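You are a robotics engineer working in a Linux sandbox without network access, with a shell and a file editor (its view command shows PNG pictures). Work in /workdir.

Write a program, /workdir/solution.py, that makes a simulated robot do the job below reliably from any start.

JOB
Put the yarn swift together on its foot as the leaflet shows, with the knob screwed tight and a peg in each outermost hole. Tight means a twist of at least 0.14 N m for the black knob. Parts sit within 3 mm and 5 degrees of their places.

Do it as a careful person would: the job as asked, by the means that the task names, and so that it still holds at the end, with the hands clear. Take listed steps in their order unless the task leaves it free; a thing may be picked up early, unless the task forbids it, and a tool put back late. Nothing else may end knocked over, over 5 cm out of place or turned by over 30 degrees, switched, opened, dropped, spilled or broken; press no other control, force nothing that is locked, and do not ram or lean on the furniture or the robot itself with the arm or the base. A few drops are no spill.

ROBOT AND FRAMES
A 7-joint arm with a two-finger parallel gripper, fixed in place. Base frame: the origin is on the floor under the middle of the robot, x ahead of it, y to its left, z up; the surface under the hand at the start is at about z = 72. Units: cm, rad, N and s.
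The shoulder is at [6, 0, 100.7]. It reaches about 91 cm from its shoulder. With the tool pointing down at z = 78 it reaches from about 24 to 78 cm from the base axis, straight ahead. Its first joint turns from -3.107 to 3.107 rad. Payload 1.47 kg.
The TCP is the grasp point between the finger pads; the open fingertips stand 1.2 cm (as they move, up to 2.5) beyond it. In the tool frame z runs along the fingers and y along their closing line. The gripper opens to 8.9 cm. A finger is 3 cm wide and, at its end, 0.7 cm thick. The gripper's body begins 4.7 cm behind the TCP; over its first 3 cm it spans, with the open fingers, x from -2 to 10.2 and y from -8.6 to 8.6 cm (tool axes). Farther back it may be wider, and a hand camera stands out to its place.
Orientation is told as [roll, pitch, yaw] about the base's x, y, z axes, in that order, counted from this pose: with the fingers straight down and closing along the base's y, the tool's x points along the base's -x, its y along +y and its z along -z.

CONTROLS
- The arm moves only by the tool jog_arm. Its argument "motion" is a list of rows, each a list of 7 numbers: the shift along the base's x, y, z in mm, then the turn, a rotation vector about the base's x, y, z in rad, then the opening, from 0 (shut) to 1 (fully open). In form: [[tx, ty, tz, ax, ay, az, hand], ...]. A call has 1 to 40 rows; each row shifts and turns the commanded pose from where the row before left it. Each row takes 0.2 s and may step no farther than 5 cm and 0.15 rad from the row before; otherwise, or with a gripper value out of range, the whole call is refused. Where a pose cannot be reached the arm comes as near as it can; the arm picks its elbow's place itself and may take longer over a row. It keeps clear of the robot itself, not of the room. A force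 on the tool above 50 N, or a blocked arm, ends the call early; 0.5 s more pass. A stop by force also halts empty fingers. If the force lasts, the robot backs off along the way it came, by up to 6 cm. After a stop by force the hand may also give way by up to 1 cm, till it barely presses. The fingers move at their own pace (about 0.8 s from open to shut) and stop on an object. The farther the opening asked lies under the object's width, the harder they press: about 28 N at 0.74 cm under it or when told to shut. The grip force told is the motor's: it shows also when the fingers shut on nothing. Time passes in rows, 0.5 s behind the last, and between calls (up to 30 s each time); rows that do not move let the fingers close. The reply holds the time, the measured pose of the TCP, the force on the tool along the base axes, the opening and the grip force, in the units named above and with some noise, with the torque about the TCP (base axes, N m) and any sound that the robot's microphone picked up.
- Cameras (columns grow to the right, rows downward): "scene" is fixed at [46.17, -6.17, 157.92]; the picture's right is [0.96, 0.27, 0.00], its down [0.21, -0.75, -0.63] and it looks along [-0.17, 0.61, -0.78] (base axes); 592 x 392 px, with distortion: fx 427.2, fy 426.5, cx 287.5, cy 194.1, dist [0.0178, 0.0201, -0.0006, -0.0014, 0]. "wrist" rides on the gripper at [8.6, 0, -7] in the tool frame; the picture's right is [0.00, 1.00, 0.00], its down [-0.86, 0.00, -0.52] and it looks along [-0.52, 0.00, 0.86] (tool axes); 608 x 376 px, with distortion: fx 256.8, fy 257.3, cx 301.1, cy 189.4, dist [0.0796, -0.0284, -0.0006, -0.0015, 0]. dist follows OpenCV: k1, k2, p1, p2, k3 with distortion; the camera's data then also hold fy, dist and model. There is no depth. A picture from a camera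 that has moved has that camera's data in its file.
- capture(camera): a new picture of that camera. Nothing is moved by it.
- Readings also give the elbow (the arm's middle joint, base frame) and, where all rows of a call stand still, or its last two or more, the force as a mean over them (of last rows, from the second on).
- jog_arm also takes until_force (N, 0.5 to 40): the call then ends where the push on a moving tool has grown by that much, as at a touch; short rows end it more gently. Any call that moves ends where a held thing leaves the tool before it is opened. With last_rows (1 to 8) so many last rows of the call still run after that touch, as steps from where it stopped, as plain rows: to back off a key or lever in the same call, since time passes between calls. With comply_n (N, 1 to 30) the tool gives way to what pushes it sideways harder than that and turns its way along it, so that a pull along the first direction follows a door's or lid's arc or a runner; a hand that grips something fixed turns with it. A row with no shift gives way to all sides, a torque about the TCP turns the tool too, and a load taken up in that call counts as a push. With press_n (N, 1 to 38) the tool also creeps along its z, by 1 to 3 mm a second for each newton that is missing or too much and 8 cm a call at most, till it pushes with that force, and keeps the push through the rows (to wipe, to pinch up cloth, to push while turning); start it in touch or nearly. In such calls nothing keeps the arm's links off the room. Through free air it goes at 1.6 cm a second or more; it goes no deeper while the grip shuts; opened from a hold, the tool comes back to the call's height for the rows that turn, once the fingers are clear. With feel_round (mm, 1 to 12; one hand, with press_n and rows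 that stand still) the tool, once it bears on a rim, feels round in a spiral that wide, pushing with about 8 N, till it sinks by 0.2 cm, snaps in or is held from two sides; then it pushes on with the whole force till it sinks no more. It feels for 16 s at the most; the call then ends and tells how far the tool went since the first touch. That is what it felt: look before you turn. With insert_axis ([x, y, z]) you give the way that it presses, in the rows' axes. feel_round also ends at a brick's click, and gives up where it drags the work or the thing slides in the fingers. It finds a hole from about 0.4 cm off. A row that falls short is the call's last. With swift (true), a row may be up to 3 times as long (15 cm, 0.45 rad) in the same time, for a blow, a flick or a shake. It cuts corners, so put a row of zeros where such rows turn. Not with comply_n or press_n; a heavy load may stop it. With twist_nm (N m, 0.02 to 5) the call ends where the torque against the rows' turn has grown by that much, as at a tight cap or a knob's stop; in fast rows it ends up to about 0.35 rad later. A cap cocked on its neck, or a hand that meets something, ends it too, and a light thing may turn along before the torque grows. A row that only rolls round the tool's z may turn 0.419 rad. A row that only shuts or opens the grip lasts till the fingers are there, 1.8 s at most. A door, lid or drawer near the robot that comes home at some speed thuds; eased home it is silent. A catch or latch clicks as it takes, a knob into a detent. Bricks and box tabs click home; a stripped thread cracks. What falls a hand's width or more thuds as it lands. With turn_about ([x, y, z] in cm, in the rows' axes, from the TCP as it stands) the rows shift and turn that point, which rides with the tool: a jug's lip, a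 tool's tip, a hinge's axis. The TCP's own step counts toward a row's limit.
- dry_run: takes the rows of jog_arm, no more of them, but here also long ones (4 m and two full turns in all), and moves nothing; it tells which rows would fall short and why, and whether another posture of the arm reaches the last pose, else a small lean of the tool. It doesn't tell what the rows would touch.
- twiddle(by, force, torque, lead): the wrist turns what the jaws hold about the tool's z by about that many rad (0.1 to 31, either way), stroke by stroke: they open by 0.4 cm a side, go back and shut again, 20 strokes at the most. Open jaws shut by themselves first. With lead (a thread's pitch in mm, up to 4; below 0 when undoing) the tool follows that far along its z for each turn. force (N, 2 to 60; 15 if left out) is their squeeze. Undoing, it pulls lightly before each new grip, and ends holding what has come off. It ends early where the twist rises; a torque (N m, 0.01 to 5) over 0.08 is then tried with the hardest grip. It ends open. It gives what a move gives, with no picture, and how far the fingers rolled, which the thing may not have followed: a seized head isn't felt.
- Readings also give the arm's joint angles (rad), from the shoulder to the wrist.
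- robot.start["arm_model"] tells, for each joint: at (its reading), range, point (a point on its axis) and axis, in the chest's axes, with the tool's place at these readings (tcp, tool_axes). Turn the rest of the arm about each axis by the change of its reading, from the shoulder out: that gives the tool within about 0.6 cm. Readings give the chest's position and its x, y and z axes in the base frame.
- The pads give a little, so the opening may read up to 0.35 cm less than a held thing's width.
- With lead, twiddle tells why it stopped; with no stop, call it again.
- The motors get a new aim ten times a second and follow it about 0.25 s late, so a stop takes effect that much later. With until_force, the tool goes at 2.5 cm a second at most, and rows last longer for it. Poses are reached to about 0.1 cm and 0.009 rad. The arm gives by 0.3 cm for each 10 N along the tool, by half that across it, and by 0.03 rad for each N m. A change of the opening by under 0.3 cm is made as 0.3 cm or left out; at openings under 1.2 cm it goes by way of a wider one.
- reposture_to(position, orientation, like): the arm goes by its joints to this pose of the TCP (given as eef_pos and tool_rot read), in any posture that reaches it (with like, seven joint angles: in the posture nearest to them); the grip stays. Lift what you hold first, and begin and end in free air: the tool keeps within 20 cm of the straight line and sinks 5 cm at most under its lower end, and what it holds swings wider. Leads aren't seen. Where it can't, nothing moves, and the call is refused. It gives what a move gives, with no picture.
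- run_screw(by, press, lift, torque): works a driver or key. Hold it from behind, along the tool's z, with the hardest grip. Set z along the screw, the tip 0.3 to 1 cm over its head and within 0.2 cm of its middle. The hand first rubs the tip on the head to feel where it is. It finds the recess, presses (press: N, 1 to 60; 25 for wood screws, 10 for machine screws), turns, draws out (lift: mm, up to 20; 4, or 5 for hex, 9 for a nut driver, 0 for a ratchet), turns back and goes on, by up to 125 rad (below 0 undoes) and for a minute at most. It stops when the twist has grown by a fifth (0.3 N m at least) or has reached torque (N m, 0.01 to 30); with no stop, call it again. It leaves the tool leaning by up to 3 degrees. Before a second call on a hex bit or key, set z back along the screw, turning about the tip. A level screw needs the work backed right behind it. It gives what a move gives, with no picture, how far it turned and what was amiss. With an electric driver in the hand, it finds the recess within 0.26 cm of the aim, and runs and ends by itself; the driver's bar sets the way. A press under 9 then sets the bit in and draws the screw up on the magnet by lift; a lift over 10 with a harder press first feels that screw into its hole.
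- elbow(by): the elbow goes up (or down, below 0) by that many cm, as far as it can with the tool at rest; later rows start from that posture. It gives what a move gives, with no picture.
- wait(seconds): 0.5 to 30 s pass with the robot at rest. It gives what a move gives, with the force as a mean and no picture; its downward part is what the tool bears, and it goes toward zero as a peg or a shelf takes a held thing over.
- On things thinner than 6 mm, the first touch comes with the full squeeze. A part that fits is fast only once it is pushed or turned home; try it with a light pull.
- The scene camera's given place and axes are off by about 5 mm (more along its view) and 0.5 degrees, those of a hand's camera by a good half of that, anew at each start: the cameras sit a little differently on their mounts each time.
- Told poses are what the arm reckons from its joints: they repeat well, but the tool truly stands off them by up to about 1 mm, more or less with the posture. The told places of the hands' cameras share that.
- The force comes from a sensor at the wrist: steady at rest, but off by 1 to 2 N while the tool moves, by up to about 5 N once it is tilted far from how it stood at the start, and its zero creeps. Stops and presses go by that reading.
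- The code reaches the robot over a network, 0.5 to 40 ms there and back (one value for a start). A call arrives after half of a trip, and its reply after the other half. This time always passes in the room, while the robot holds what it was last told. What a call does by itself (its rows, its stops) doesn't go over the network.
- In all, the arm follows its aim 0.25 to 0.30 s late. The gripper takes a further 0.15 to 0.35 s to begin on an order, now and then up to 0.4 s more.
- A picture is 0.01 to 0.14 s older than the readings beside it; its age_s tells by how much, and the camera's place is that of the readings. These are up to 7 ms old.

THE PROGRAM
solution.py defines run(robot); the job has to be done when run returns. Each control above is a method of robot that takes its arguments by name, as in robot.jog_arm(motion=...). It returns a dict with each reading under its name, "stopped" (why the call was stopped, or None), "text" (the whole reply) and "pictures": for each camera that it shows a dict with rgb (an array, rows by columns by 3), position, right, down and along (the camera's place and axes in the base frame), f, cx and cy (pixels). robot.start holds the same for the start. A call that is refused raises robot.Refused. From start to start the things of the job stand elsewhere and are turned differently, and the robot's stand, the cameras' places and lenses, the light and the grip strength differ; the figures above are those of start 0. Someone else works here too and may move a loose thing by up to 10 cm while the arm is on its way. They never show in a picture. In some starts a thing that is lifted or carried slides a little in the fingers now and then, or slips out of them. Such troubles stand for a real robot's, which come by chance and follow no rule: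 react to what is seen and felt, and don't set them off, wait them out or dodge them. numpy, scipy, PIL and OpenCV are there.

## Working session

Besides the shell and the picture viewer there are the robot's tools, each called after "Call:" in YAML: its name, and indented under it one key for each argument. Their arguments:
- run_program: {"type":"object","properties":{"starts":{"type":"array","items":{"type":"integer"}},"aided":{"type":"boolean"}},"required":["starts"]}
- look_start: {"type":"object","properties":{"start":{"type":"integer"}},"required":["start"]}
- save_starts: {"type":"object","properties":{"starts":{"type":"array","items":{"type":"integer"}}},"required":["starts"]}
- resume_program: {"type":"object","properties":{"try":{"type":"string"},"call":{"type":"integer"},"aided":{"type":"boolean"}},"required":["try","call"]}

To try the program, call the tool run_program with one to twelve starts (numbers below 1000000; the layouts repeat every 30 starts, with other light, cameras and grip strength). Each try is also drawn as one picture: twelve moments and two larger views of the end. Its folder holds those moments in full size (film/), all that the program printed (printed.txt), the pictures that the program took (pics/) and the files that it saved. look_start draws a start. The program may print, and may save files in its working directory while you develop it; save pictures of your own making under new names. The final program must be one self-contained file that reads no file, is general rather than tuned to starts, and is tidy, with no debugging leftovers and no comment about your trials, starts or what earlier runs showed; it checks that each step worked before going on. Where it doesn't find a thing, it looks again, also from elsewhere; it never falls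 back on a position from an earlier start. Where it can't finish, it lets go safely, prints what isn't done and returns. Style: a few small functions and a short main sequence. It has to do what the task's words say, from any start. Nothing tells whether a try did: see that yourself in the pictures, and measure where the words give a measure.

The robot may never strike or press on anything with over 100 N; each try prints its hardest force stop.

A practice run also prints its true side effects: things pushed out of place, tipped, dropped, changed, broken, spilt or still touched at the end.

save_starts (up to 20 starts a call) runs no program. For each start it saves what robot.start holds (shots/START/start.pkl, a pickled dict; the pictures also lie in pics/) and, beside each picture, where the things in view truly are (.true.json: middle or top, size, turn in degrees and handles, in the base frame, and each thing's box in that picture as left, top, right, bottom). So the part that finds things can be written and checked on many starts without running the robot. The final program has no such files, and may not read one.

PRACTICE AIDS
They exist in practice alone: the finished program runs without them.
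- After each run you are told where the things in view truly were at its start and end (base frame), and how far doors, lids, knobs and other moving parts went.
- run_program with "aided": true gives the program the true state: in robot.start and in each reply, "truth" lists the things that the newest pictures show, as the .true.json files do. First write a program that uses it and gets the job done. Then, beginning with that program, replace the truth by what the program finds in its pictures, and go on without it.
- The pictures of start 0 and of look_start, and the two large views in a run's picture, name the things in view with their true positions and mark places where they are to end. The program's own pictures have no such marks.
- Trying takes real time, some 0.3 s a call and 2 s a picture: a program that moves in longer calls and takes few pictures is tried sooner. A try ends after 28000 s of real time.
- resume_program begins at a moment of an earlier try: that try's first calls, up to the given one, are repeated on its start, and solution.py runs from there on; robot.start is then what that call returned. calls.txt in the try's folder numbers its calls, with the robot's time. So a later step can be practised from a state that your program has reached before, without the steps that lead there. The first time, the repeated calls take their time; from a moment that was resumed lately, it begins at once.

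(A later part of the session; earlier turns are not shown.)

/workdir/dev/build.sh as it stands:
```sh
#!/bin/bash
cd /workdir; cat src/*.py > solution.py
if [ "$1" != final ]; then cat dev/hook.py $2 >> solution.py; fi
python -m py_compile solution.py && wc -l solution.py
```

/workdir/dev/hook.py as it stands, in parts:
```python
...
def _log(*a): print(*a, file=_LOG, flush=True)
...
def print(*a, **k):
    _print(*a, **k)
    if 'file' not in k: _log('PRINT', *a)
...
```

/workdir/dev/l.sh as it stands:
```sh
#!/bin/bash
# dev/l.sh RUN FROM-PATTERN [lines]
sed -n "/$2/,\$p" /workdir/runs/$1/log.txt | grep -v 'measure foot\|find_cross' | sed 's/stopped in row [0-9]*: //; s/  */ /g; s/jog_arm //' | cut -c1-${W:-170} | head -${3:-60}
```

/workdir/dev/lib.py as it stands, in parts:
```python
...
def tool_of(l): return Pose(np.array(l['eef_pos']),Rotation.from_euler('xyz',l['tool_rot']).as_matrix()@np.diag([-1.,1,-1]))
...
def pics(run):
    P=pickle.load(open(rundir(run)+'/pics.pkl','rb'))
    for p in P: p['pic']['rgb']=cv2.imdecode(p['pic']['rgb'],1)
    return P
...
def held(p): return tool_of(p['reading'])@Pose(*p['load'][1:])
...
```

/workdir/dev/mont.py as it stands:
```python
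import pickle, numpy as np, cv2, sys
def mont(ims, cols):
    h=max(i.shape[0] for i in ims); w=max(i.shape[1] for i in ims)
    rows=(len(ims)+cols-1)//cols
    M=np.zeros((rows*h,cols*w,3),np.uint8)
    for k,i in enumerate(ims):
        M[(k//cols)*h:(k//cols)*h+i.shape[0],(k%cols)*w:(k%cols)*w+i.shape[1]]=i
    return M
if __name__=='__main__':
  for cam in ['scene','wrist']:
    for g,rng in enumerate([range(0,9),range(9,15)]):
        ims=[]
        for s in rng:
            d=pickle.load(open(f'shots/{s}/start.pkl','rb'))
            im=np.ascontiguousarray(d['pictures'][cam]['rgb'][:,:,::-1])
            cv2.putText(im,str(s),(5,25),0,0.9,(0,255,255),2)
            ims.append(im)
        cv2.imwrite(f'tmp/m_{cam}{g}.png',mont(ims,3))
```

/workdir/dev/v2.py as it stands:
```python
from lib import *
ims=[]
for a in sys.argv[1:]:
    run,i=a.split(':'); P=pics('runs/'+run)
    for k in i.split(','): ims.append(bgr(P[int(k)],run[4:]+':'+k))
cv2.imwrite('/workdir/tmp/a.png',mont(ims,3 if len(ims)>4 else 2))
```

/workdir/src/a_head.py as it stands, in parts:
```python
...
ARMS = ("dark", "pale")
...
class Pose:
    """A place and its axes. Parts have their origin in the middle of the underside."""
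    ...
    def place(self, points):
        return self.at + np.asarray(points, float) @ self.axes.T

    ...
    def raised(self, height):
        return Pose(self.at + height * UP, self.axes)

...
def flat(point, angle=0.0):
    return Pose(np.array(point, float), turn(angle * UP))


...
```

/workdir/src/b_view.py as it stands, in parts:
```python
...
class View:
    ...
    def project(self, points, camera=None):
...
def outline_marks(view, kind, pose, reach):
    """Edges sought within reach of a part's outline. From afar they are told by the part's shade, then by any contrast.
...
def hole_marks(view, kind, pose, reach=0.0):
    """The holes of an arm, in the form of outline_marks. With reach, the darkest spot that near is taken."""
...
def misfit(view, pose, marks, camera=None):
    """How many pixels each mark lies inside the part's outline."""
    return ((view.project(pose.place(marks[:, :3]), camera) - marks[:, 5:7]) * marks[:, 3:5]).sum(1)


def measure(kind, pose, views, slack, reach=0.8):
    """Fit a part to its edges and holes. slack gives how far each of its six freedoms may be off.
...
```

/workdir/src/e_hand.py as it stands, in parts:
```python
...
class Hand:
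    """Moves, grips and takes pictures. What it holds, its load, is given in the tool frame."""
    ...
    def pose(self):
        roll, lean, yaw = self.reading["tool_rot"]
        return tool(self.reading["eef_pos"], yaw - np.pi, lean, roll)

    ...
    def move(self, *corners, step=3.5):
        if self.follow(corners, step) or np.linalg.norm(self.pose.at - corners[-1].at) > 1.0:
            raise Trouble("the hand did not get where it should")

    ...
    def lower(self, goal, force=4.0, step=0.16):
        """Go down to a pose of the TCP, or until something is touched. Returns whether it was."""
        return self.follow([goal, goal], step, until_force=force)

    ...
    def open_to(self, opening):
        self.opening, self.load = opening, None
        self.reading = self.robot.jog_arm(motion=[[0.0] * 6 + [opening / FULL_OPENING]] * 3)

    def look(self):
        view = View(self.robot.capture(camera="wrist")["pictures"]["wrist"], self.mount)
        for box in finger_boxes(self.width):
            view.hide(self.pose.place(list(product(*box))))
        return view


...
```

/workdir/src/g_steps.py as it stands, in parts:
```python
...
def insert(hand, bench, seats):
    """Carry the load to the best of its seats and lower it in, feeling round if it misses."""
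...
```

View /workdir/tmp/a.png

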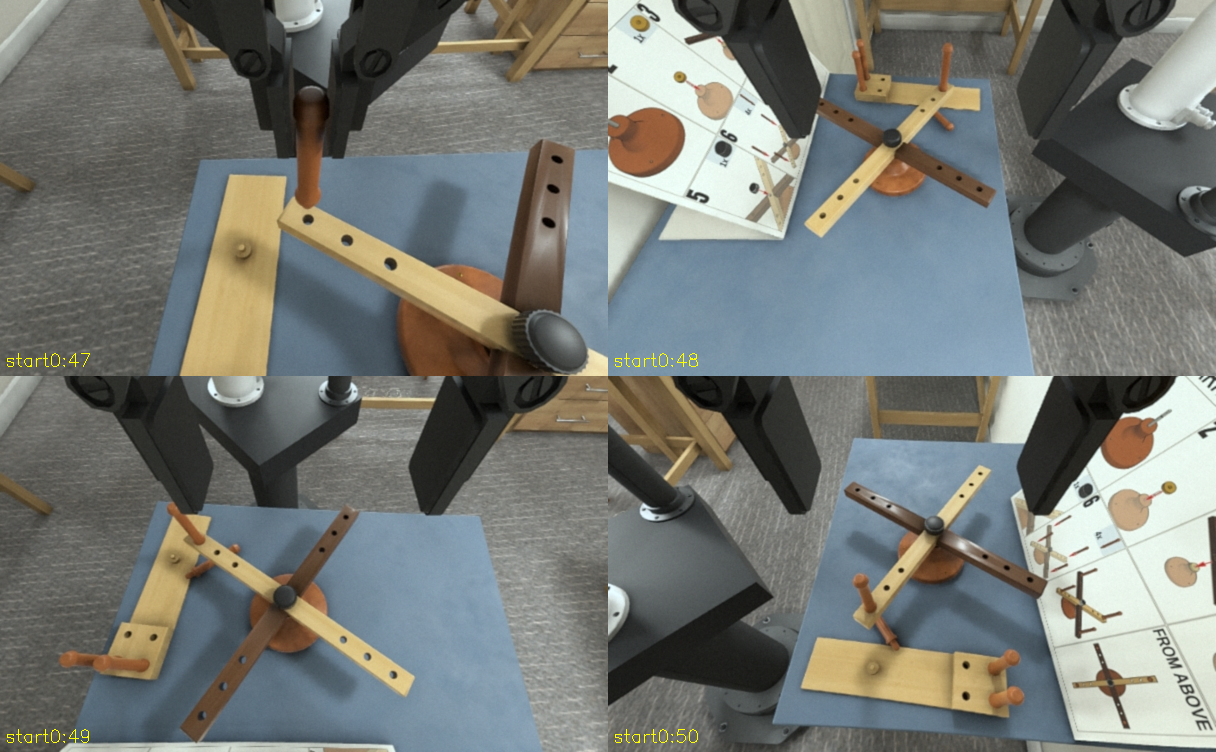

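```bash
cd /workdir && sed -n 160,170p runs/025_start0/calls.txt; cat > tmp/x.py <<'EOF'

def _run(robot):
    hand = Hand(robot); hand.opening = 0.0
    def true():
        r = robot.r.capture(camera='scene'); 
        return ' '.join(f"{t['name'][:5]}{t['centre']} t{t['tilt']} y{t['yaw']:.0f};" for t in r['truth'] if 'yaw' in t and ('arm' in t['name'] or t['name']=='swift peg' and t['centre'][0]<45))
    _log(hand.pose.at, true())
    z = hand.pose.at[2]
    base = hand.pose
    for dz in np.arange(0.3, 2.0, 0.2):
        hand.lower(Pose(np.array([34.5,31.7,z-dz]), base.axes), force=3.0)
        _log(true())
    hand.open_to(2.8); _log(true())
EOF
dev/build.sh dev tmp/x.py
```

```text
160 586.3 s jog_arm
161 586.3 s capture
162 587.9 s jog_arm
163 589.0 s jog_arm
164 590.1 s jog_arm
165 591.3 s jog_arm
166 595.0 s jog_arm
167 596.6 s jog_arm
168 598.5 s jog_arm
169 603.2 s jog_arm
170 603.3 s capture
1183 solution.py
```

Call:
resume_program:
  try: "025_start0"
  call: 165
  aided: true

```text
start 0: the program ran to its end; ended at 609 s after 21 calls; force stops 0; side effects: sw peg3 is still touched; picture: runs/026_start0/film.png
truly, at the start (base frame, cm): brass washer middle [39.5, 27.6, 73.4], turned -49.0 degrees; dark swift arm middle [20.6, 54.2, 72.9], turned -18.0 degrees; pale swift arm middle [19.4, 80.5, 72.9], turned -40.0 degrees; swift peg middle [53.5, 37.2, 77.5], turned -49.0 degrees; swift peg middle [51.0, 40.1, 77.5], turned -49.0 degrees; swift peg middle [50.6, 34.7, 77.5], turned -49.0 degrees; swift peg middle [48.1, 37.6, 77.5], turned -49.0 degrees; black knob middle [24.1, 33.7, 73.0], turned 82.0 degrees; peg board middle [42.9, 30.5, 73.0], turned -49.0 degrees
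truly, at the end (base frame, cm): brass washer middle [30.8, 47.7, 77.4], turned -28.0 degrees; dark swift arm middle [30.7, 47.7, 78.6], turned -72.0 degrees; pale swift arm middle [30.8, 47.7, 78.6], turned 19.0 degrees; swift peg middle [53.5, 37.2, 77.5], turned -49.0 degrees; swift peg middle [51.0, 40.1, 77.5], turned -49.0 degrees; swift peg middle [25.4, 62.7, 83.0], turned -78.0 degrees; swift peg middle [35.9, 32.3, 83.4], turned 84.0 degrees; black knob middle [30.8, 47.7, 80.6], turned 28.0 degrees; peg board middle [42.9, 30.5, 73.0], turned -49.0 degrees; leaflet middle [53.8, 63.0, 85.3], turned -43.0 degrees
truly, parts that move: light switch rocker turns from -7 (shut) to 7 (open) degrees: 7 at the start, 7 to 7 on the way, 7 at the end
```

```bash
cd /workdir && cut -c1-250 runs/026_start0/log.txt
```

```text
[34.55 31.64 89.85] dark [30.8, 47.7, 78.6] t0 y-77; pale [30.8, 47.7, 78.6] t0 y14; swift[27.0, 63.5, 83.0] t0 y-65; swift[34.5, 31.7, 84.7] t1 y-46;
  [1] jog_arm t=593.1 [34.49, 31.76, 89.57] F [0.6, 0.2, -0.2] w 1.68    
dark [30.8, 47.7, 78.6] t0 y-77; pale [30.8, 47.7, 78.6] t0 y14; swift[27.0, 63.5, 83.0] t0 y-65; swift[34.5, 31.8, 84.4] t1 y-46;
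  [2] jog_arm t=594.9 [34.44, 31.68, 89.34] F [0.8, 0.7, -0.1] w 1.68    
dark [30.8, 47.7, 78.6] t0 y-77; pale [30.8, 47.7, 78.6] t0 y13; swift[27.1, 63.4, 83.1] t0 y-65; swift[34.5, 31.7, 84.2] t1 y-46;
  [3] jog_arm t=596.6 [34.53, 31.74, 89.17] F [0.4, 0.5, 0.0] w 1.68    
dark [30.8, 47.7, 78.6] t0 y-77; pale [30.8, 47.7, 78.6] t1 y14; swift[27.0, 63.4, 83.2] t1 y-65; swift[34.5, 31.8, 84.0] t1 y-46;
  [4] jog_arm t=598.4 [34.51, 31.64, 88.95] F [0.5, 0.8, 0.3] w 1.68    
dark [30.8, 47.7, 78.6] t0 y-77; pale [30.8, 47.7, 78.6] t1 y14; swift[27.0, 63.4, 83.2] t1 y-65; swift[34.5, 31.8, 83.8] t2 y-46;
  [5] jog_arm t=600.2 [34.51, 31.73, 88.69] F [0.6, 0.1, -0.2] w 1.68    
dark [30.8, 47.7, 78.6] t0 y-76; pale [30.8, 47.7, 78.6] t0 y14; swift[27.0, 63.5, 83.0] t0 y-65; swift[34.5, 31.9, 83.6] t2 y-46;
  [6] jog_arm t=601.8 [34.48, 31.71, 88.59] F [0.6, 0.3, -0.3] w 1.68    
dark [30.8, 47.7, 78.6] t0 y-77; pale [30.8, 47.7, 78.6] t0 y14; swift[27.0, 63.5, 83.0] t0 y-65; swift[34.5, 31.9, 83.5] t2 y-46;
  [7] jog_arm t=603.6 [34.51, 31.66, 88.35] F [0.7, 0.5, -0.2] w 1.68    
dark [30.8, 47.7, 78.6] t0 y-77; pale [30.8, 47.7, 78.6] t0 y14; swift[26.9, 63.5, 83.0] t0 y-65; swift[34.6, 31.8, 83.2] t2 y-46;
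  [8] jog_arm t=605.4 [34.47, 31.74, 88.13] F [0.7, -0.1, -0.1] w 1.68    
dark [30.8, 47.7, 78.6] t0 y-77; pale [30.8, 47.7, 78.6] t0 y14; swift[27.0, 63.5, 83.0] t0 y-65; swift[34.5, 31.9, 83.0] t2 y-46;
  [9] jog_arm t=607.1 [34.52, 31.66, 87.97] F [0.7, 0.2, 0.1] w 1.73    
dark [30.8, 47.7, 78.6] t0 y-77; pale [30.8, 47.7, 78.6] t1 y14; swift[26.9, 63.4, 83.2] t1 y-64; swift[34.6, 31.8, 82.8] t2 y-46;
dark [30.7, 47.8, 78.6] t0 y-72; pale [30.7, 47.8, 78.6] t1 y19; swift[25.4, 62.8, 82.9] t1 y-81; swift[35.8, 32.2, 83.2] t6 y83;
real 35 cpu 1 calls 10 pics 0
```

```bash
cd /workdir && tail -qn1 runs/025_*/log.txt | tr '\n' ';'; echo; dev/l.sh 025_start11 '^pick washer' 90 | grep -v 'views 2\|sight\| pic ' | sed '/^pick pale/,$d'; python dev/v2.py 025_start11:34,39 025_start10:32,37
```

```text
real 633 cpu 28 calls 222 pics 65;real 594 cpu 32 calls 218 pics 67;real 552 cpu 34 calls 266 pics 64;real 687 cpu 29 calls 315 pics 66;real 605 cpu 29 calls 213 pics 63;real 593 cpu 29 calls 253 pics 71;real 589 cpu 31 calls 237 pics 74;real 587 cpu 29 calls 219 pics 65;real 610 cpu 28 calls 223 pics 65;real 733 cpu 33 calls 268 pics 78;real 614 cpu 30 calls 232 pics 67;real 573 cpu 30 calls 223 pics 65;
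pick washer
 measure washer [39.19 28.56 73.22] ang 0.0 tilt 0.0 moved [-0.01 -0.01 0. ] share 1.00 views 1 | err [-0.01 -0.04 0.07] truetilt 0
 [26] t=61.8 [39.24, 28.62, 75.59] F [0.2, 0.3, 0.0] w 4.79 
insert
 measure washer [34.15 44.1 82.14] ang -120.3 tilt 0.3 moved [-0.02 -0.01 0. ] share 1.00 views 1 | err [-0.05 -0. -0.01] truetilt 0
 [35] t=75.9 [34.39, 44.24, 81.98] F [0.0, -0.2, 0.3] w 3.4 TOUCH 
 [36] t=81.4 [34.27, 44.26, 79.69] F [-0.2, 0.6, 0.3] w 3.4 it sank and bears again, or is held from two sides [-0.08, 0.03, -2.29]
 [37] t=82.9 [34.27, 44.27, 79.68] F [-0.6, -0.4, 2.4] w 3.4 
 let_go washer [34.22 44.21 77.31] F [-0.6, -0.4, 2.4]
survey washer
 measure washer [34.22 44.24 77.21] ang -120.0 tilt 0.0 moved [-0.05 0.03 0.01] share 0.84 views 3 | err [-0.08 0.04 -0.04] truetilt 0
 is_seated True
 best_cross [0.95 2.36]
pick dark
 measure dark [21.61 65.16 72. ] ang -135.7 tilt 0.0 moved [0.03 0.01 0. ] share 0.75 views 1 | err [ 0.01 -0.04 0. ] truetilt 0
 [52] t=121.5 [20.2, 63.76, 74.68] F [-0.1, 0.2, -0.1] w 4.22 
insert
 measure dark [34.3 44.29 81.89] ang -45.1 tilt 0.2 moved [ 0.01 0. -0.01] share 0.45 views 1 | err [ 0.11 -0.02 0.49] truetilt 2
 [61] t=138.5 [35.66, 42.79, 81.69] F [0.7, -0.5, -1.2] w 2.58 TOUCH 
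 [62] t=156.5 [35.66, 42.81, 80.85] F [2.7, 3.0, 1.1] w 2.58 [-0.04, -0.02, -0.01]
 [63] t=157.4 [35.64, 42.79, 80.84] F [1.6, 2.9, 0.2] w 2.58 TOUCH 
 [64] t=174.6 [35.75, 42.77, 80.81] F [-0.8, -1.4, 4.8] w 2.58 [0.13, 0.0, -0.05]
 [65] t=175.7 [35.75, 42.76, 80.78] F [-0.2, 0.5, -1.2] w 2.58 TOUCH 
 [66] t=192.8 [35.79, 42.76, 80.77] F [0.7, 1.0, 1.9] w 2.58 [0.04, -0.12, 0.0]
 measure dark [34.19 44.21 81.77] ang -45.5 tilt 0.3 moved [-0.05 0.02 -0.01] share 0.45 views 1 | err [-0.01 0. 0.37] truetilt 1
 [73] t=204.4 [35.7, 42.8, 80.8] F [-0.2, 0.1, 0.1] w 2.58 TOUCH 
 [74] t=221.5 [35.79, 42.79, 80.76] F [-2.5, 0.9, 0.6] w 2.58 [0.1, -0.02, -0.03]
 [75] t=222.5 [35.78, 42.79, 80.76] F [-0.8, 0.7, 0.5] w 2.58 TOUCH 
 [76] t=239.7 [35.82, 42.83, 80.77] F [-1.8, 0.9, 3.0] w 2.58 [0.03, 0.03, 0.01]
 [77] t=240.8 [35.81, 42.81, 80.76] F [-2.1, 0.6, 1.3] w 2.58 TOUCH 
 [78] t=257.7 [35.73, 42.92, 80.78] F [3.5, -1.9, 2.6] w 2.58 [-0.08, 0.11, 0.02]
 measure dark [33.91 44.26 81.78] ang -45.7 tilt 0.5 moved [-0.03 0.02 -0.01] share 0.45 views 1 | err [ 0.01 -0.05 0.38] truetilt 0
 [85] t=266.6 [35.74, 42.73, 82.67] F [-0.3, 0.1, 0.1] w 2.58 TOUCH 
 [86] t=272.6 [35.8, 42.79, 80.76] F [-0.4, -0.1, 0.4] w 2.58 it sank and bears again, or is held from two sides [0.06, 0.07, -1.91]
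 [87] t=273.7 [35.81, 42.81, 80.76] F [-0.1, 0.3, 0.1] w 2.58 TOUCH 
 [88] t=290.8 [35.65, 42.85, 80.76] F [1.7, -3.9, 4.0] w 2.58 [-0.14, 0.04, 0.0]
 [89] t=291.8 [35.64, 42.83, 80.75] F [0.5, 0.7, 0.5] w 2.58 TOUCH 
 [90] t=309.0 [35.78, 42.79, 80.76] F [-2.4, 2.3, 2.5] w 2.58 [0.13, -0.04, 0.0]
 measure dark [34.38 44.03 81.75] ang -46.4 tilt 0.4 moved [ 0. -0.03 -0.02] share 0.46 views 1 | err [-0.02 -0.06 0.25] truetilt 0
 [97] t=316.4 [35.82, 42.78, 83.73] F [-0.8, 0.7, -1.8] w 2.58 TOUCH 
 measure dark [34.3 44.11 81.93] ang -44.8 tilt 0.6 moved [ 0.05 -0.07 -0.02] share 0.49 views 1 | err [-0.01 -0.09 0.33] truetilt 1
 [104] t=323.2 [35.71, 43.02, 83.86] F [-0.4, -0.3, -0.4] w 2.58 TOUCH 
 measure dark [34.25 44.11 81.85] ang -44.8 tilt 0.1 moved [ 0.06 -0.03 -0.02] share 0.49 views 1 | err [ 0.06 -0.09 0.25] truetilt 1
 [111] t=330.1 [35.41, 43.06, 83.86] F [-0.1, 0.2, -0.6] w 2.58 TOUCH 
 measure dark [34.3 44.07 81.87] ang -44.8 tilt 0.5 moved [ 0.01 -0.06 -0.02] share 0.48 views 1 | err [ 0.1 -0.13 0.27] truetilt 1
 [118] t=337.1 [35.5, 42.83, 83.83] F [-0.1, 0.3, -0.4] w 2.58 TOUCH 
 measure dark [34.23 44.11 81.9 ] ang -44.8 tilt 0.3 moved [ 0.02 -0.01 -0.02] share 0.46 views 1 | err [ 0.13 -0.19 0.2 ] truetilt 0
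 [124] t=343.0 [35.51, 42.83, 83.86] F [0.0, 0.3, -0.3] w 2.58 TOUCH 
 measure dark [34.2 44.09 81.87] ang -45.3 tilt 0.2 moved [ 0.03 -0.03 -0.02] share 0.46 views 1 | err [ 0.11 -0.21 0.17] truetilt 1
 [129] t=352.2 [35.79, 42.78, 80.75] F [0.0, 0.5, 0.7] w 2.58 
 let_go dark [34.51 43.96 77.92] F [0.0, 0.5, 0.7]
survey dark
 measure dark [34.26 44.16 77.71] ang 135.2 tilt 1.2 moved [0.06 0.03 0.01] share 0.67 views 3 | err [-0.03 -0.03 0.01] truetilt 0
 measure dark [34.31 44.15 77.74] ang -44.8 tilt 0.7 moved [ 0.05 -0.01 0.03] share 0.68 views 3 | err [ 0.01 -0.04 0.04] truetilt 0
 is_seated True
```

View /workdir/tmp/a.png

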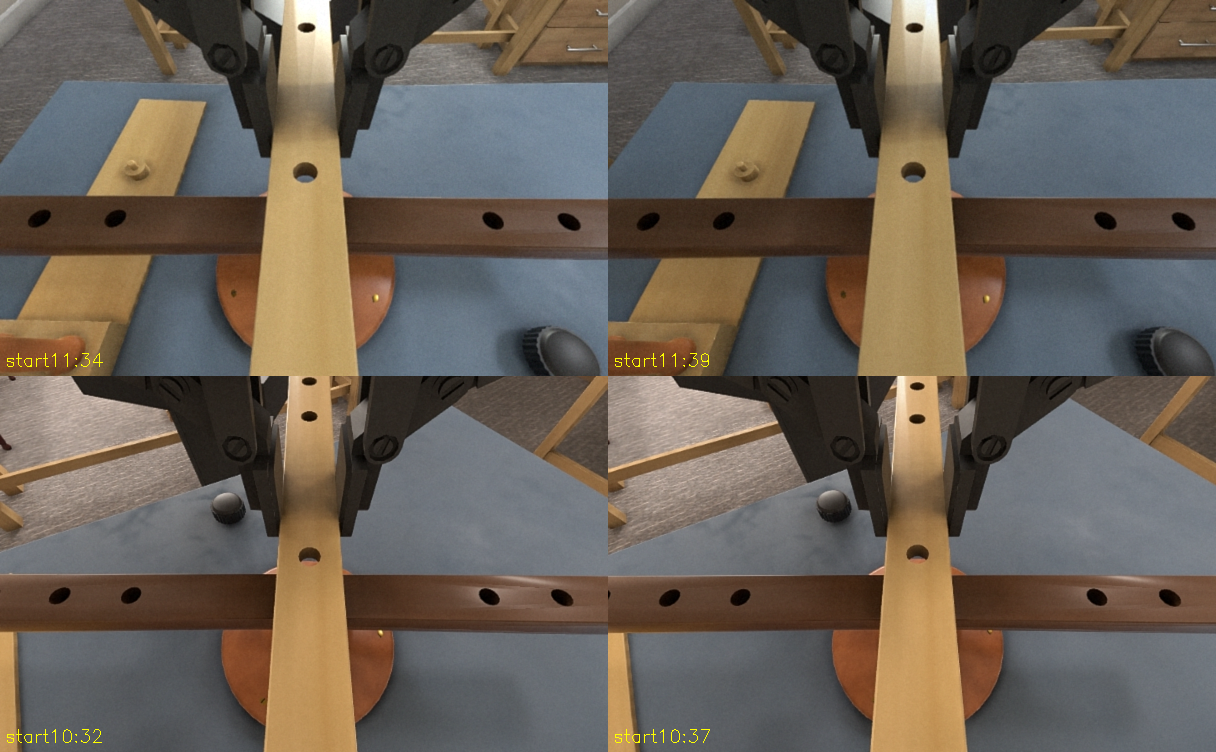

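```bash
cd /workdir && cat > dev/slides.py <<'EOF'
from lib import *
NAME = {'washer': 'brass washer', 'knob': 'black knob', 'dark': 'dark swift arm', 'pale': 'pale swift arm', 'peg': 'swift peg'}
MID = {'washer': .25, 'knob': 1.0, 'dark': .9, 'pale': .9, 'peg': 5.0}
def first_holds(run):
    P=pics(run); prev=None
    for i,p in enumerate(P):
        k=p['load'] and p['load'][0]
        if k and k!=prev:
            h=held(p); c=h.place([0,0,MID[k]]); T=[t for t in p['truth'] or [] if t['name']==NAME[k] and 'yaw' in t]
            if T: yield i,p,k,h,min(T,key=lambda t:np.linalg.norm(c-t['centre']))
        prev=k
if __name__=='__main__':
  for run in sorted(glob.glob(f'runs/{sys.argv[1]}_*')):
    out=[]
    for i,p,k,h,t in first_holds(run):
        d=(t['centre']-h.place([0,0,MID[k]]))@tool_of(p['reading']).axes
        if np.linalg.norm(d)>0.2 or t['tilt']>1: out.append(f"{i}:{k} {d} t{t['tilt']}")
    print(run[5:],*out)
EOF
python dev/slides.py 025; python - <<'EOF'
import json,glob
f=sorted(glob.glob('/workdir/runs/025_start10/pics/*true*'))
print(len(f), f[:2])
import pickle
P=pickle.load(open('/workdir/runs/025_start10/pics.pkl','rb')); print([t for t in P[32]['truth'] if 'pale' in t['name']])
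EOF
```

```text
025_start0 26:pale [-0.15 -0.06  0.16] t3
025_start1 33:pale [-0.17  0.01  0.32] t2
025_start10 32:pale [-0.   -0.06  0.35] t4
025_start11 19:dark [ 0.08 -0.06  0.49] t2
025_start12 26:pale [-0.77 -0.1  -0.19] t2
025_start2 19:dark [ 0.05 -0.01  0.31] t1 59:peg [ 0.1   0.25 -0.05] t3
025_start3
025_start4
025_start5
025_start6
025_start7 28:pale [-0.09 -0.07  0.08] t2 42:peg [-0.15 -0.24 -0.04] t1
025_start8
0 []
[{'name': 'pale swift arm', 'centre': [48.5, 37.2, 82.4], 'size': [2.6, 37.0, 1.8], 'yaw': -74.0, 'tilt': 4, 'foot_top_z': [80.3, 84.4]}]
```

```bash
cd /workdir && cat > tmp/t.py <<'EOF'
import sys; sys.path.insert(0,'dev')
from slides import *
from multiprocessing import Pool
def job(run):
    out=[]
    for i,p,k,h,t in first_holds(run):
        v=pv(p); R=tool_of(p['reading']).axes
        for name,slack,reach in CASES[k if k in CASES else 'arm']:
            start=h
            pose,share=measure(k,start,[v],slack,reach)
            d=(pose.place([0,0,MID[k]])-t['centre'])@R
            out.append((k,name,run[10:],i,d,np.degrees(pose.tilt)-t['tilt'],share))
    return out
CASES={'arm':[('wide',[0.8,0.05,0.5,0,0.07,0.005],0.9)],
 'washer':[('fix',[.3,.3,.05,0,0,0],.4),('free',[.3,.3,.3,0,0,0],.5)],'knob':[('fix',[.3,.3,.05,0,0,0],.4),('free',[.3,.3,.3,0,0,0],.5)],
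 'peg':[('old',[.15,.15,.15,.02,.02,0],.4),('free',[.3,.3,.3,.05,.05,0],.6)]}
R=sum(Pool(6).map(job,sorted(glob.glob('runs/025_*'))),[])
for key in sorted({r[:2] for r in R}):
    S=[r for r in R if r[:2]==key]; D=np.array([np.r_[r[4],r[5],r[6]] for r in S])
    print(key,len(S),'mean',D.mean(0),'sd',D.std(0),'max',abs(D).max(0)[:4],'minshare',round(D[:,4].min(),2))
EOF
nproc; python tmp/t.py
```

```text
2
('dark', 'wide') 12 mean [-0.05  0.02  0.09  0.24  0.55] sd [0.08 0.06 0.07 0.35 0.14] max [0.18 0.12 0.19 1.17] minshare 0.25
('knob', 'fix') 10 mean [0.02 0.02 0.01 0.15 0.81] sd [0.08 0.08 0.06 0.3  0.09] max [0.14 0.18 0.17 0.71] minshare 0.65
('knob', 'free') 10 mean [-0.05  0.02  0.08  0.15  0.81] sd [0.07 0.07 0.09 0.3  0.1 ] max [0.16 0.17 0.21 0.71] minshare 0.63
('pale', 'wide') 12 mean [ 0.11  0.01 -0.04 -0.08  0.54] sd [0.19 0.05 0.1  0.53 0.1 ] max [0.7  0.09 0.25 0.9 ] minshare 0.4
('peg', 'free') 33 mean [ 0.   -0.01  0.03  0.26  0.89] sd [0.08 0.08 0.05 0.63 0.06] max [0.2  0.19 0.13 1.24] minshare 0.74
('peg', 'old') 33 mean [ 0.01 -0.01  0.01 -0.04  0.86] sd [0.08 0.08 0.04 0.64 0.12] max [0.21 0.19 0.09 2.33] minshare 0.31
('washer', 'fix') 12 mean [ 0.03 -0.01 -0.01  0.13  1.  ] sd [0.06 0.05 0.03 0.32 0.  ] max [0.15 0.12 0.08 0.89] minshare 0.99
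('washer', 'free') 12 mean [ 0.01 -0.01  0.01  0.13  1.  ] sd [0.04 0.05 0.03 0.32 0.  ] max [0.09 0.12 0.05 0.89] minshare 1.0
```

```bash
cd /workdir
cat > tmp/t.py <<'EOF'
import sys; sys.path.insert(0,'dev')
from slides import *
ims=[]
for run in ('025_start12','025_start11','025_start2'):
    for i,p,k,h,t in first_holds('runs/'+run):
        if k not in ARMS: continue
        v=pv(p); pose,share=measure(k,h,[v],[0.8,0.05,0.5,0,0.07,0.005],0.9)
        m=np.vstack([outline_marks(v,k,pose,0.12),hole_marks(v,k,pose)]); px=v.project(pose.place(m[:,:3])); e=misfit(v,pose,m)
        def draw(im):
            for q,x,r in zip(px,e,m[:,7]): cv2.circle(im,tuple(np.round(q).astype(int)),1,(0,0,255) if np.isnan(x) else (255,0,255) if not r else (0,255,0) if abs(x)<1 else (0,255,255),-1)
        ims.append(bgr(p,f'{run[4:]} {k} {share:.2f}',draw)[:,130:480])
        print(run,k,(pose.place([0,0,.9])-t['centre'])@pose.axes,len(m),len(hole_marks(v,k,pose))//4)
cv2.imwrite('tmp/a.png',cv2.resize(mont(ims,3),None,fx=1.3,fy=1.3))
EOF
python tmp/t.py
```

```text
025_start12 dark [ 0.08  0.06 -0.19] 85 1
025_start12 pale [-0.72  0.09  0.2 ] 67 1
025_start11 dark [0.18 0.01 0.02] 70 1
025_start11 pale [-0.01 -0.05  0.02] 70 1
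025_start2 dark [ 0.05  0.   -0.08] 71 1
025_start2 pale [ 0.02 -0.01 -0.03] 70 1
```

View /workdir/tmp/a.png

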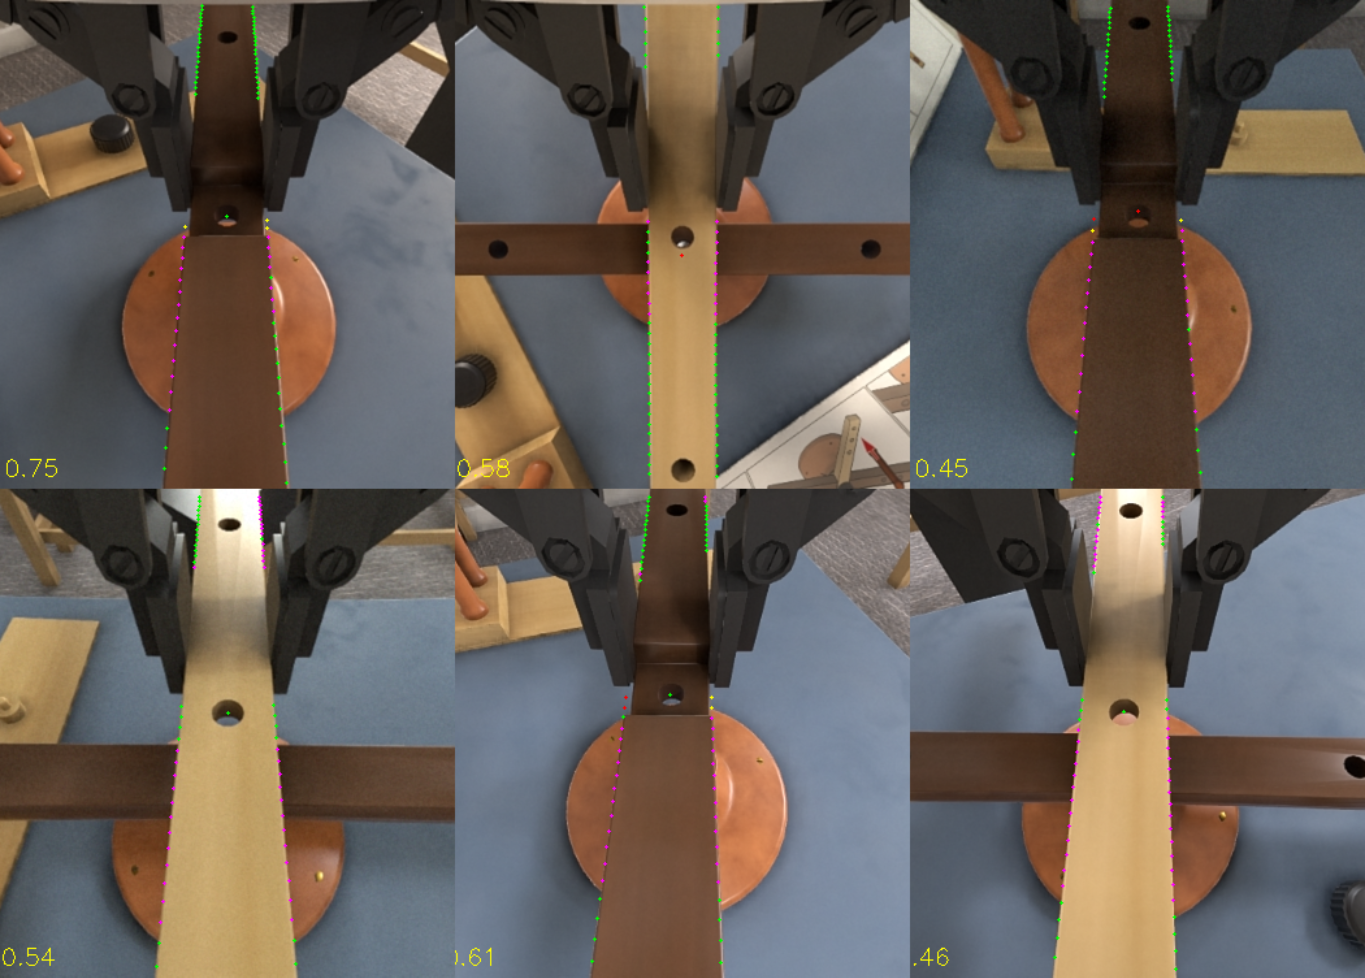

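```bash
cd /workdir && cat > tmp/x.py <<'EOF'

def _run(robot):
    hand = Hand(robot); hand.opening = 0.0
    def true():
        r = robot.r.capture(camera='wrist'); 
        return ' '.join(f"{t['name'][:5]}{t['centre']} t{t['tilt']} y{t['yaw']:.0f} {t.get('foot_top_z')};" for t in r['truth'] if 'yaw' in t and ('arm' in t['name']))
    _log(hand.pose.at, hand.reading['tool_rot'], hand.reading['contact_force'], true())
    base = hand.pose
    for dz in np.arange(0.2, 1.5, 0.2):
        hand.move(base.raised(-dz), step=0.1)
        _log(hand.pose.at, hand.reading['contact_force'], hand.reading['wrist_torque'], true())
        if hand.reading['contact_force'][2] > 8: break
    hand.look()
    cv2.imwrite('s.png', robot.r.capture(camera='scene')['pictures']['scene']['rgb'][:,:,::-1])
EOF
dev/build.sh dev tmp/x.py
```

```text
1184 solution.py
```

Call:
resume_program:
  try: "025_start11"
  call: 152
  aided: true

```text
start 11: the program ran to its end; ended at 410 s after 17 calls; force stops 0; side effects: sw upper is still touched; picture: runs/027_start11/film.png
truly, at the start (base frame, cm): brass washer middle [39.2, 28.6, 73.4], turned -46.0 degrees; dark swift arm middle [21.6, 65.2, 72.9], turned -46.0 degrees; pale swift arm middle [18.8, 71.3, 72.9], turned -47.0 degrees; swift peg middle [52.8, 38.9, 77.5], turned -46.0 degrees; swift peg middle [50.1, 41.6, 77.5], turned -46.0 degrees; swift peg middle [50.0, 36.3, 77.5], turned -46.0 degrees; swift peg middle [47.4, 39.0, 77.5], turned -46.0 degrees; black knob middle [27.8, 58.4, 73.0], turned -156.0 degrees
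truly, at the end (base frame, cm): dark swift arm middle [34.3, 44.2, 78.6], turned 45.0 degrees; pale swift arm middle [34.4, 44.2, 79.7], turned -45.0 degrees; swift peg middle [52.8, 38.9, 77.5], turned -46.0 degrees; swift peg middle [50.1, 41.6, 77.5], turned -46.0 degrees; swift peg middle [50.0, 36.3, 77.5], turned -46.0 degrees; swift peg middle [47.4, 39.0, 77.5], turned -46.0 degrees; black knob middle [27.8, 58.4, 73.0], turned -156.0 degrees; peg board middle [42.5, 31.7, 73.0], turned -46.0 degrees; leaflet middle [57.1, 59.2, 85.3], turned -45.0 degrees
truly, parts that move: light switch rocker turns from -7 (shut) to 7 (open) degrees: 7 at the start, 7 to 7 on the way, 7 at the end
```

```bash
cd /workdir && cut -c1-250 runs/027_start11/log.txt; grep TOUCH runs/025_start11/log.txt | tail -22 | head -12 | cut -c1-110
```

```text
[32.06 41.93 82.95] [0.012, 0.0, -2.353] [-0.2, 0.1, -1.5] dark [34.3, 44.2, 78.6] t0 y45 [77.6, 79.6]; pale [34.4, 44.2, 81.1] t1 y-45 [80.1, 82.2];
[32.07 41.91 82.71] [0.0, 0.0, -1.5] [-0.02, 0.02, 0.01] dark [34.3, 44.2, 78.6] t0 y45 [77.6, 79.6]; pale [34.4, 44.2, 80.9] t1 y-45 [79.9, 81.9];
[32.08 41.92 82.58] [0.1, 0.2, -1.4] [-0.06, 0.04, 0.01] dark [34.3, 44.2, 78.6] t0 y45 [77.6, 79.6]; pale [34.4, 44.2, 80.8] t1 y-45 [79.7, 81.8];
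[32.09 41.91 82.28] [-0.1, 0.5, -1.3] [-0.1, 0.0, 0.01] dark [34.3, 44.2, 78.6] t0 y45 [77.6, 79.6]; pale [34.4, 44.2, 80.5] t1 y-45 [79.4, 81.5];
[31.95 41.98 82.24] [0.0, 0.3, -1.4] [-0.08, 0.0, 0.01] dark [34.3, 44.2, 78.6] t0 y45 [77.6, 79.6]; pale [34.3, 44.3, 80.4] t1 y-45 [79.4, 81.4];
[32.06 41.91 81.91] [0.1, 0.4, -1.4] [-0.09, 0.02, 0.01] dark [34.3, 44.2, 78.6] t0 y45 [77.6, 79.6]; pale [34.4, 44.2, 80.1] t1 y-45 [79.1, 81.1];
[32.07 41.93 81.78] [0.0, 0.2, -1.6] [-0.06, 0.01, 0.01] dark [34.3, 44.2, 78.6] t0 y45 [77.6, 79.6]; pale [34.4, 44.2, 80.0] t1 y-45 [78.9, 81.0];
[32.06 41.93 81.5 ] [0.1, 0.1, -1.7] [-0.05, 0.03, 0.01] dark [34.3, 44.2, 78.6] t0 y45 [77.6, 79.6]; pale [34.4, 44.2, 79.7] t1 y-45 [78.7, 80.7];
  [8] pic 0 [32.06, 41.93, 81.5] [0.012, 0.0, -2.353]
real 15 cpu 1 calls 8 pics 1
  [124] jog_arm t=343.0 [35.51, 42.83, 83.86] F [0.0, 0.3, -0.3] w 2.58 stopped in row 4: TOUCH   
  [153] jog_arm t=401.3 [32.07, 41.92, 82.5] F [0.0, 0.3, -1.3] w 2.58 stopped in row 5: TOUCH   
  [160] jog_arm t=409.1 [31.98, 42.0, 82.53] F [0.0, 0.4, -1.4] w 2.58 stopped in row 4: TOUCH   
  [167] jog_arm t=417.1 [31.99, 41.78, 82.46] F [0.2, 0.6, -1.8] w 2.58 stopped in row 5: TOUCH   
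  [174] jog_arm t=425.0 [32.09, 41.83, 82.59] F [-0.8, 0.6, -0.7] w 2.58 stopped in row 5: TOUCH   
  [181] jog_arm t=432.9 [32.18, 41.93, 82.58] F [-0.5, -0.3, -0.8] w 2.58 stopped in row 4: TOUCH   
  [188] jog_arm t=440.9 [32.21, 42.12, 82.6] F [-0.1, 0.1, -0.6] w 2.58 stopped in row 5: TOUCH   
  [195] jog_arm t=448.9 [31.99, 42.04, 82.54] F [0.2, -0.5, -0.3] w 2.58 stopped in row 5: TOUCH   
  [202] jog_arm t=456.7 [31.92, 42.02, 82.63] F [-0.4, -0.2, -0.2] w 2.58 stopped in row 4: TOUCH   
  [209] jog_arm t=464.0 [31.72, 41.62, 82.95] F [0.5, -0.6, 0.8] w 2.58 stopped in row 2: TOUCH   
  [216] jog_arm t=471.4 [31.79, 41.42, 82.93] F [-0.1, 0.1, 0.3] w 2.58 stopped in row 3: TOUCH   
  [223] jog_arm t=478.7 [32.02, 41.53, 82.93] F [-0.3, 0.1, 0.0] w 2.58 stopped in row 3: TOUCH   
```

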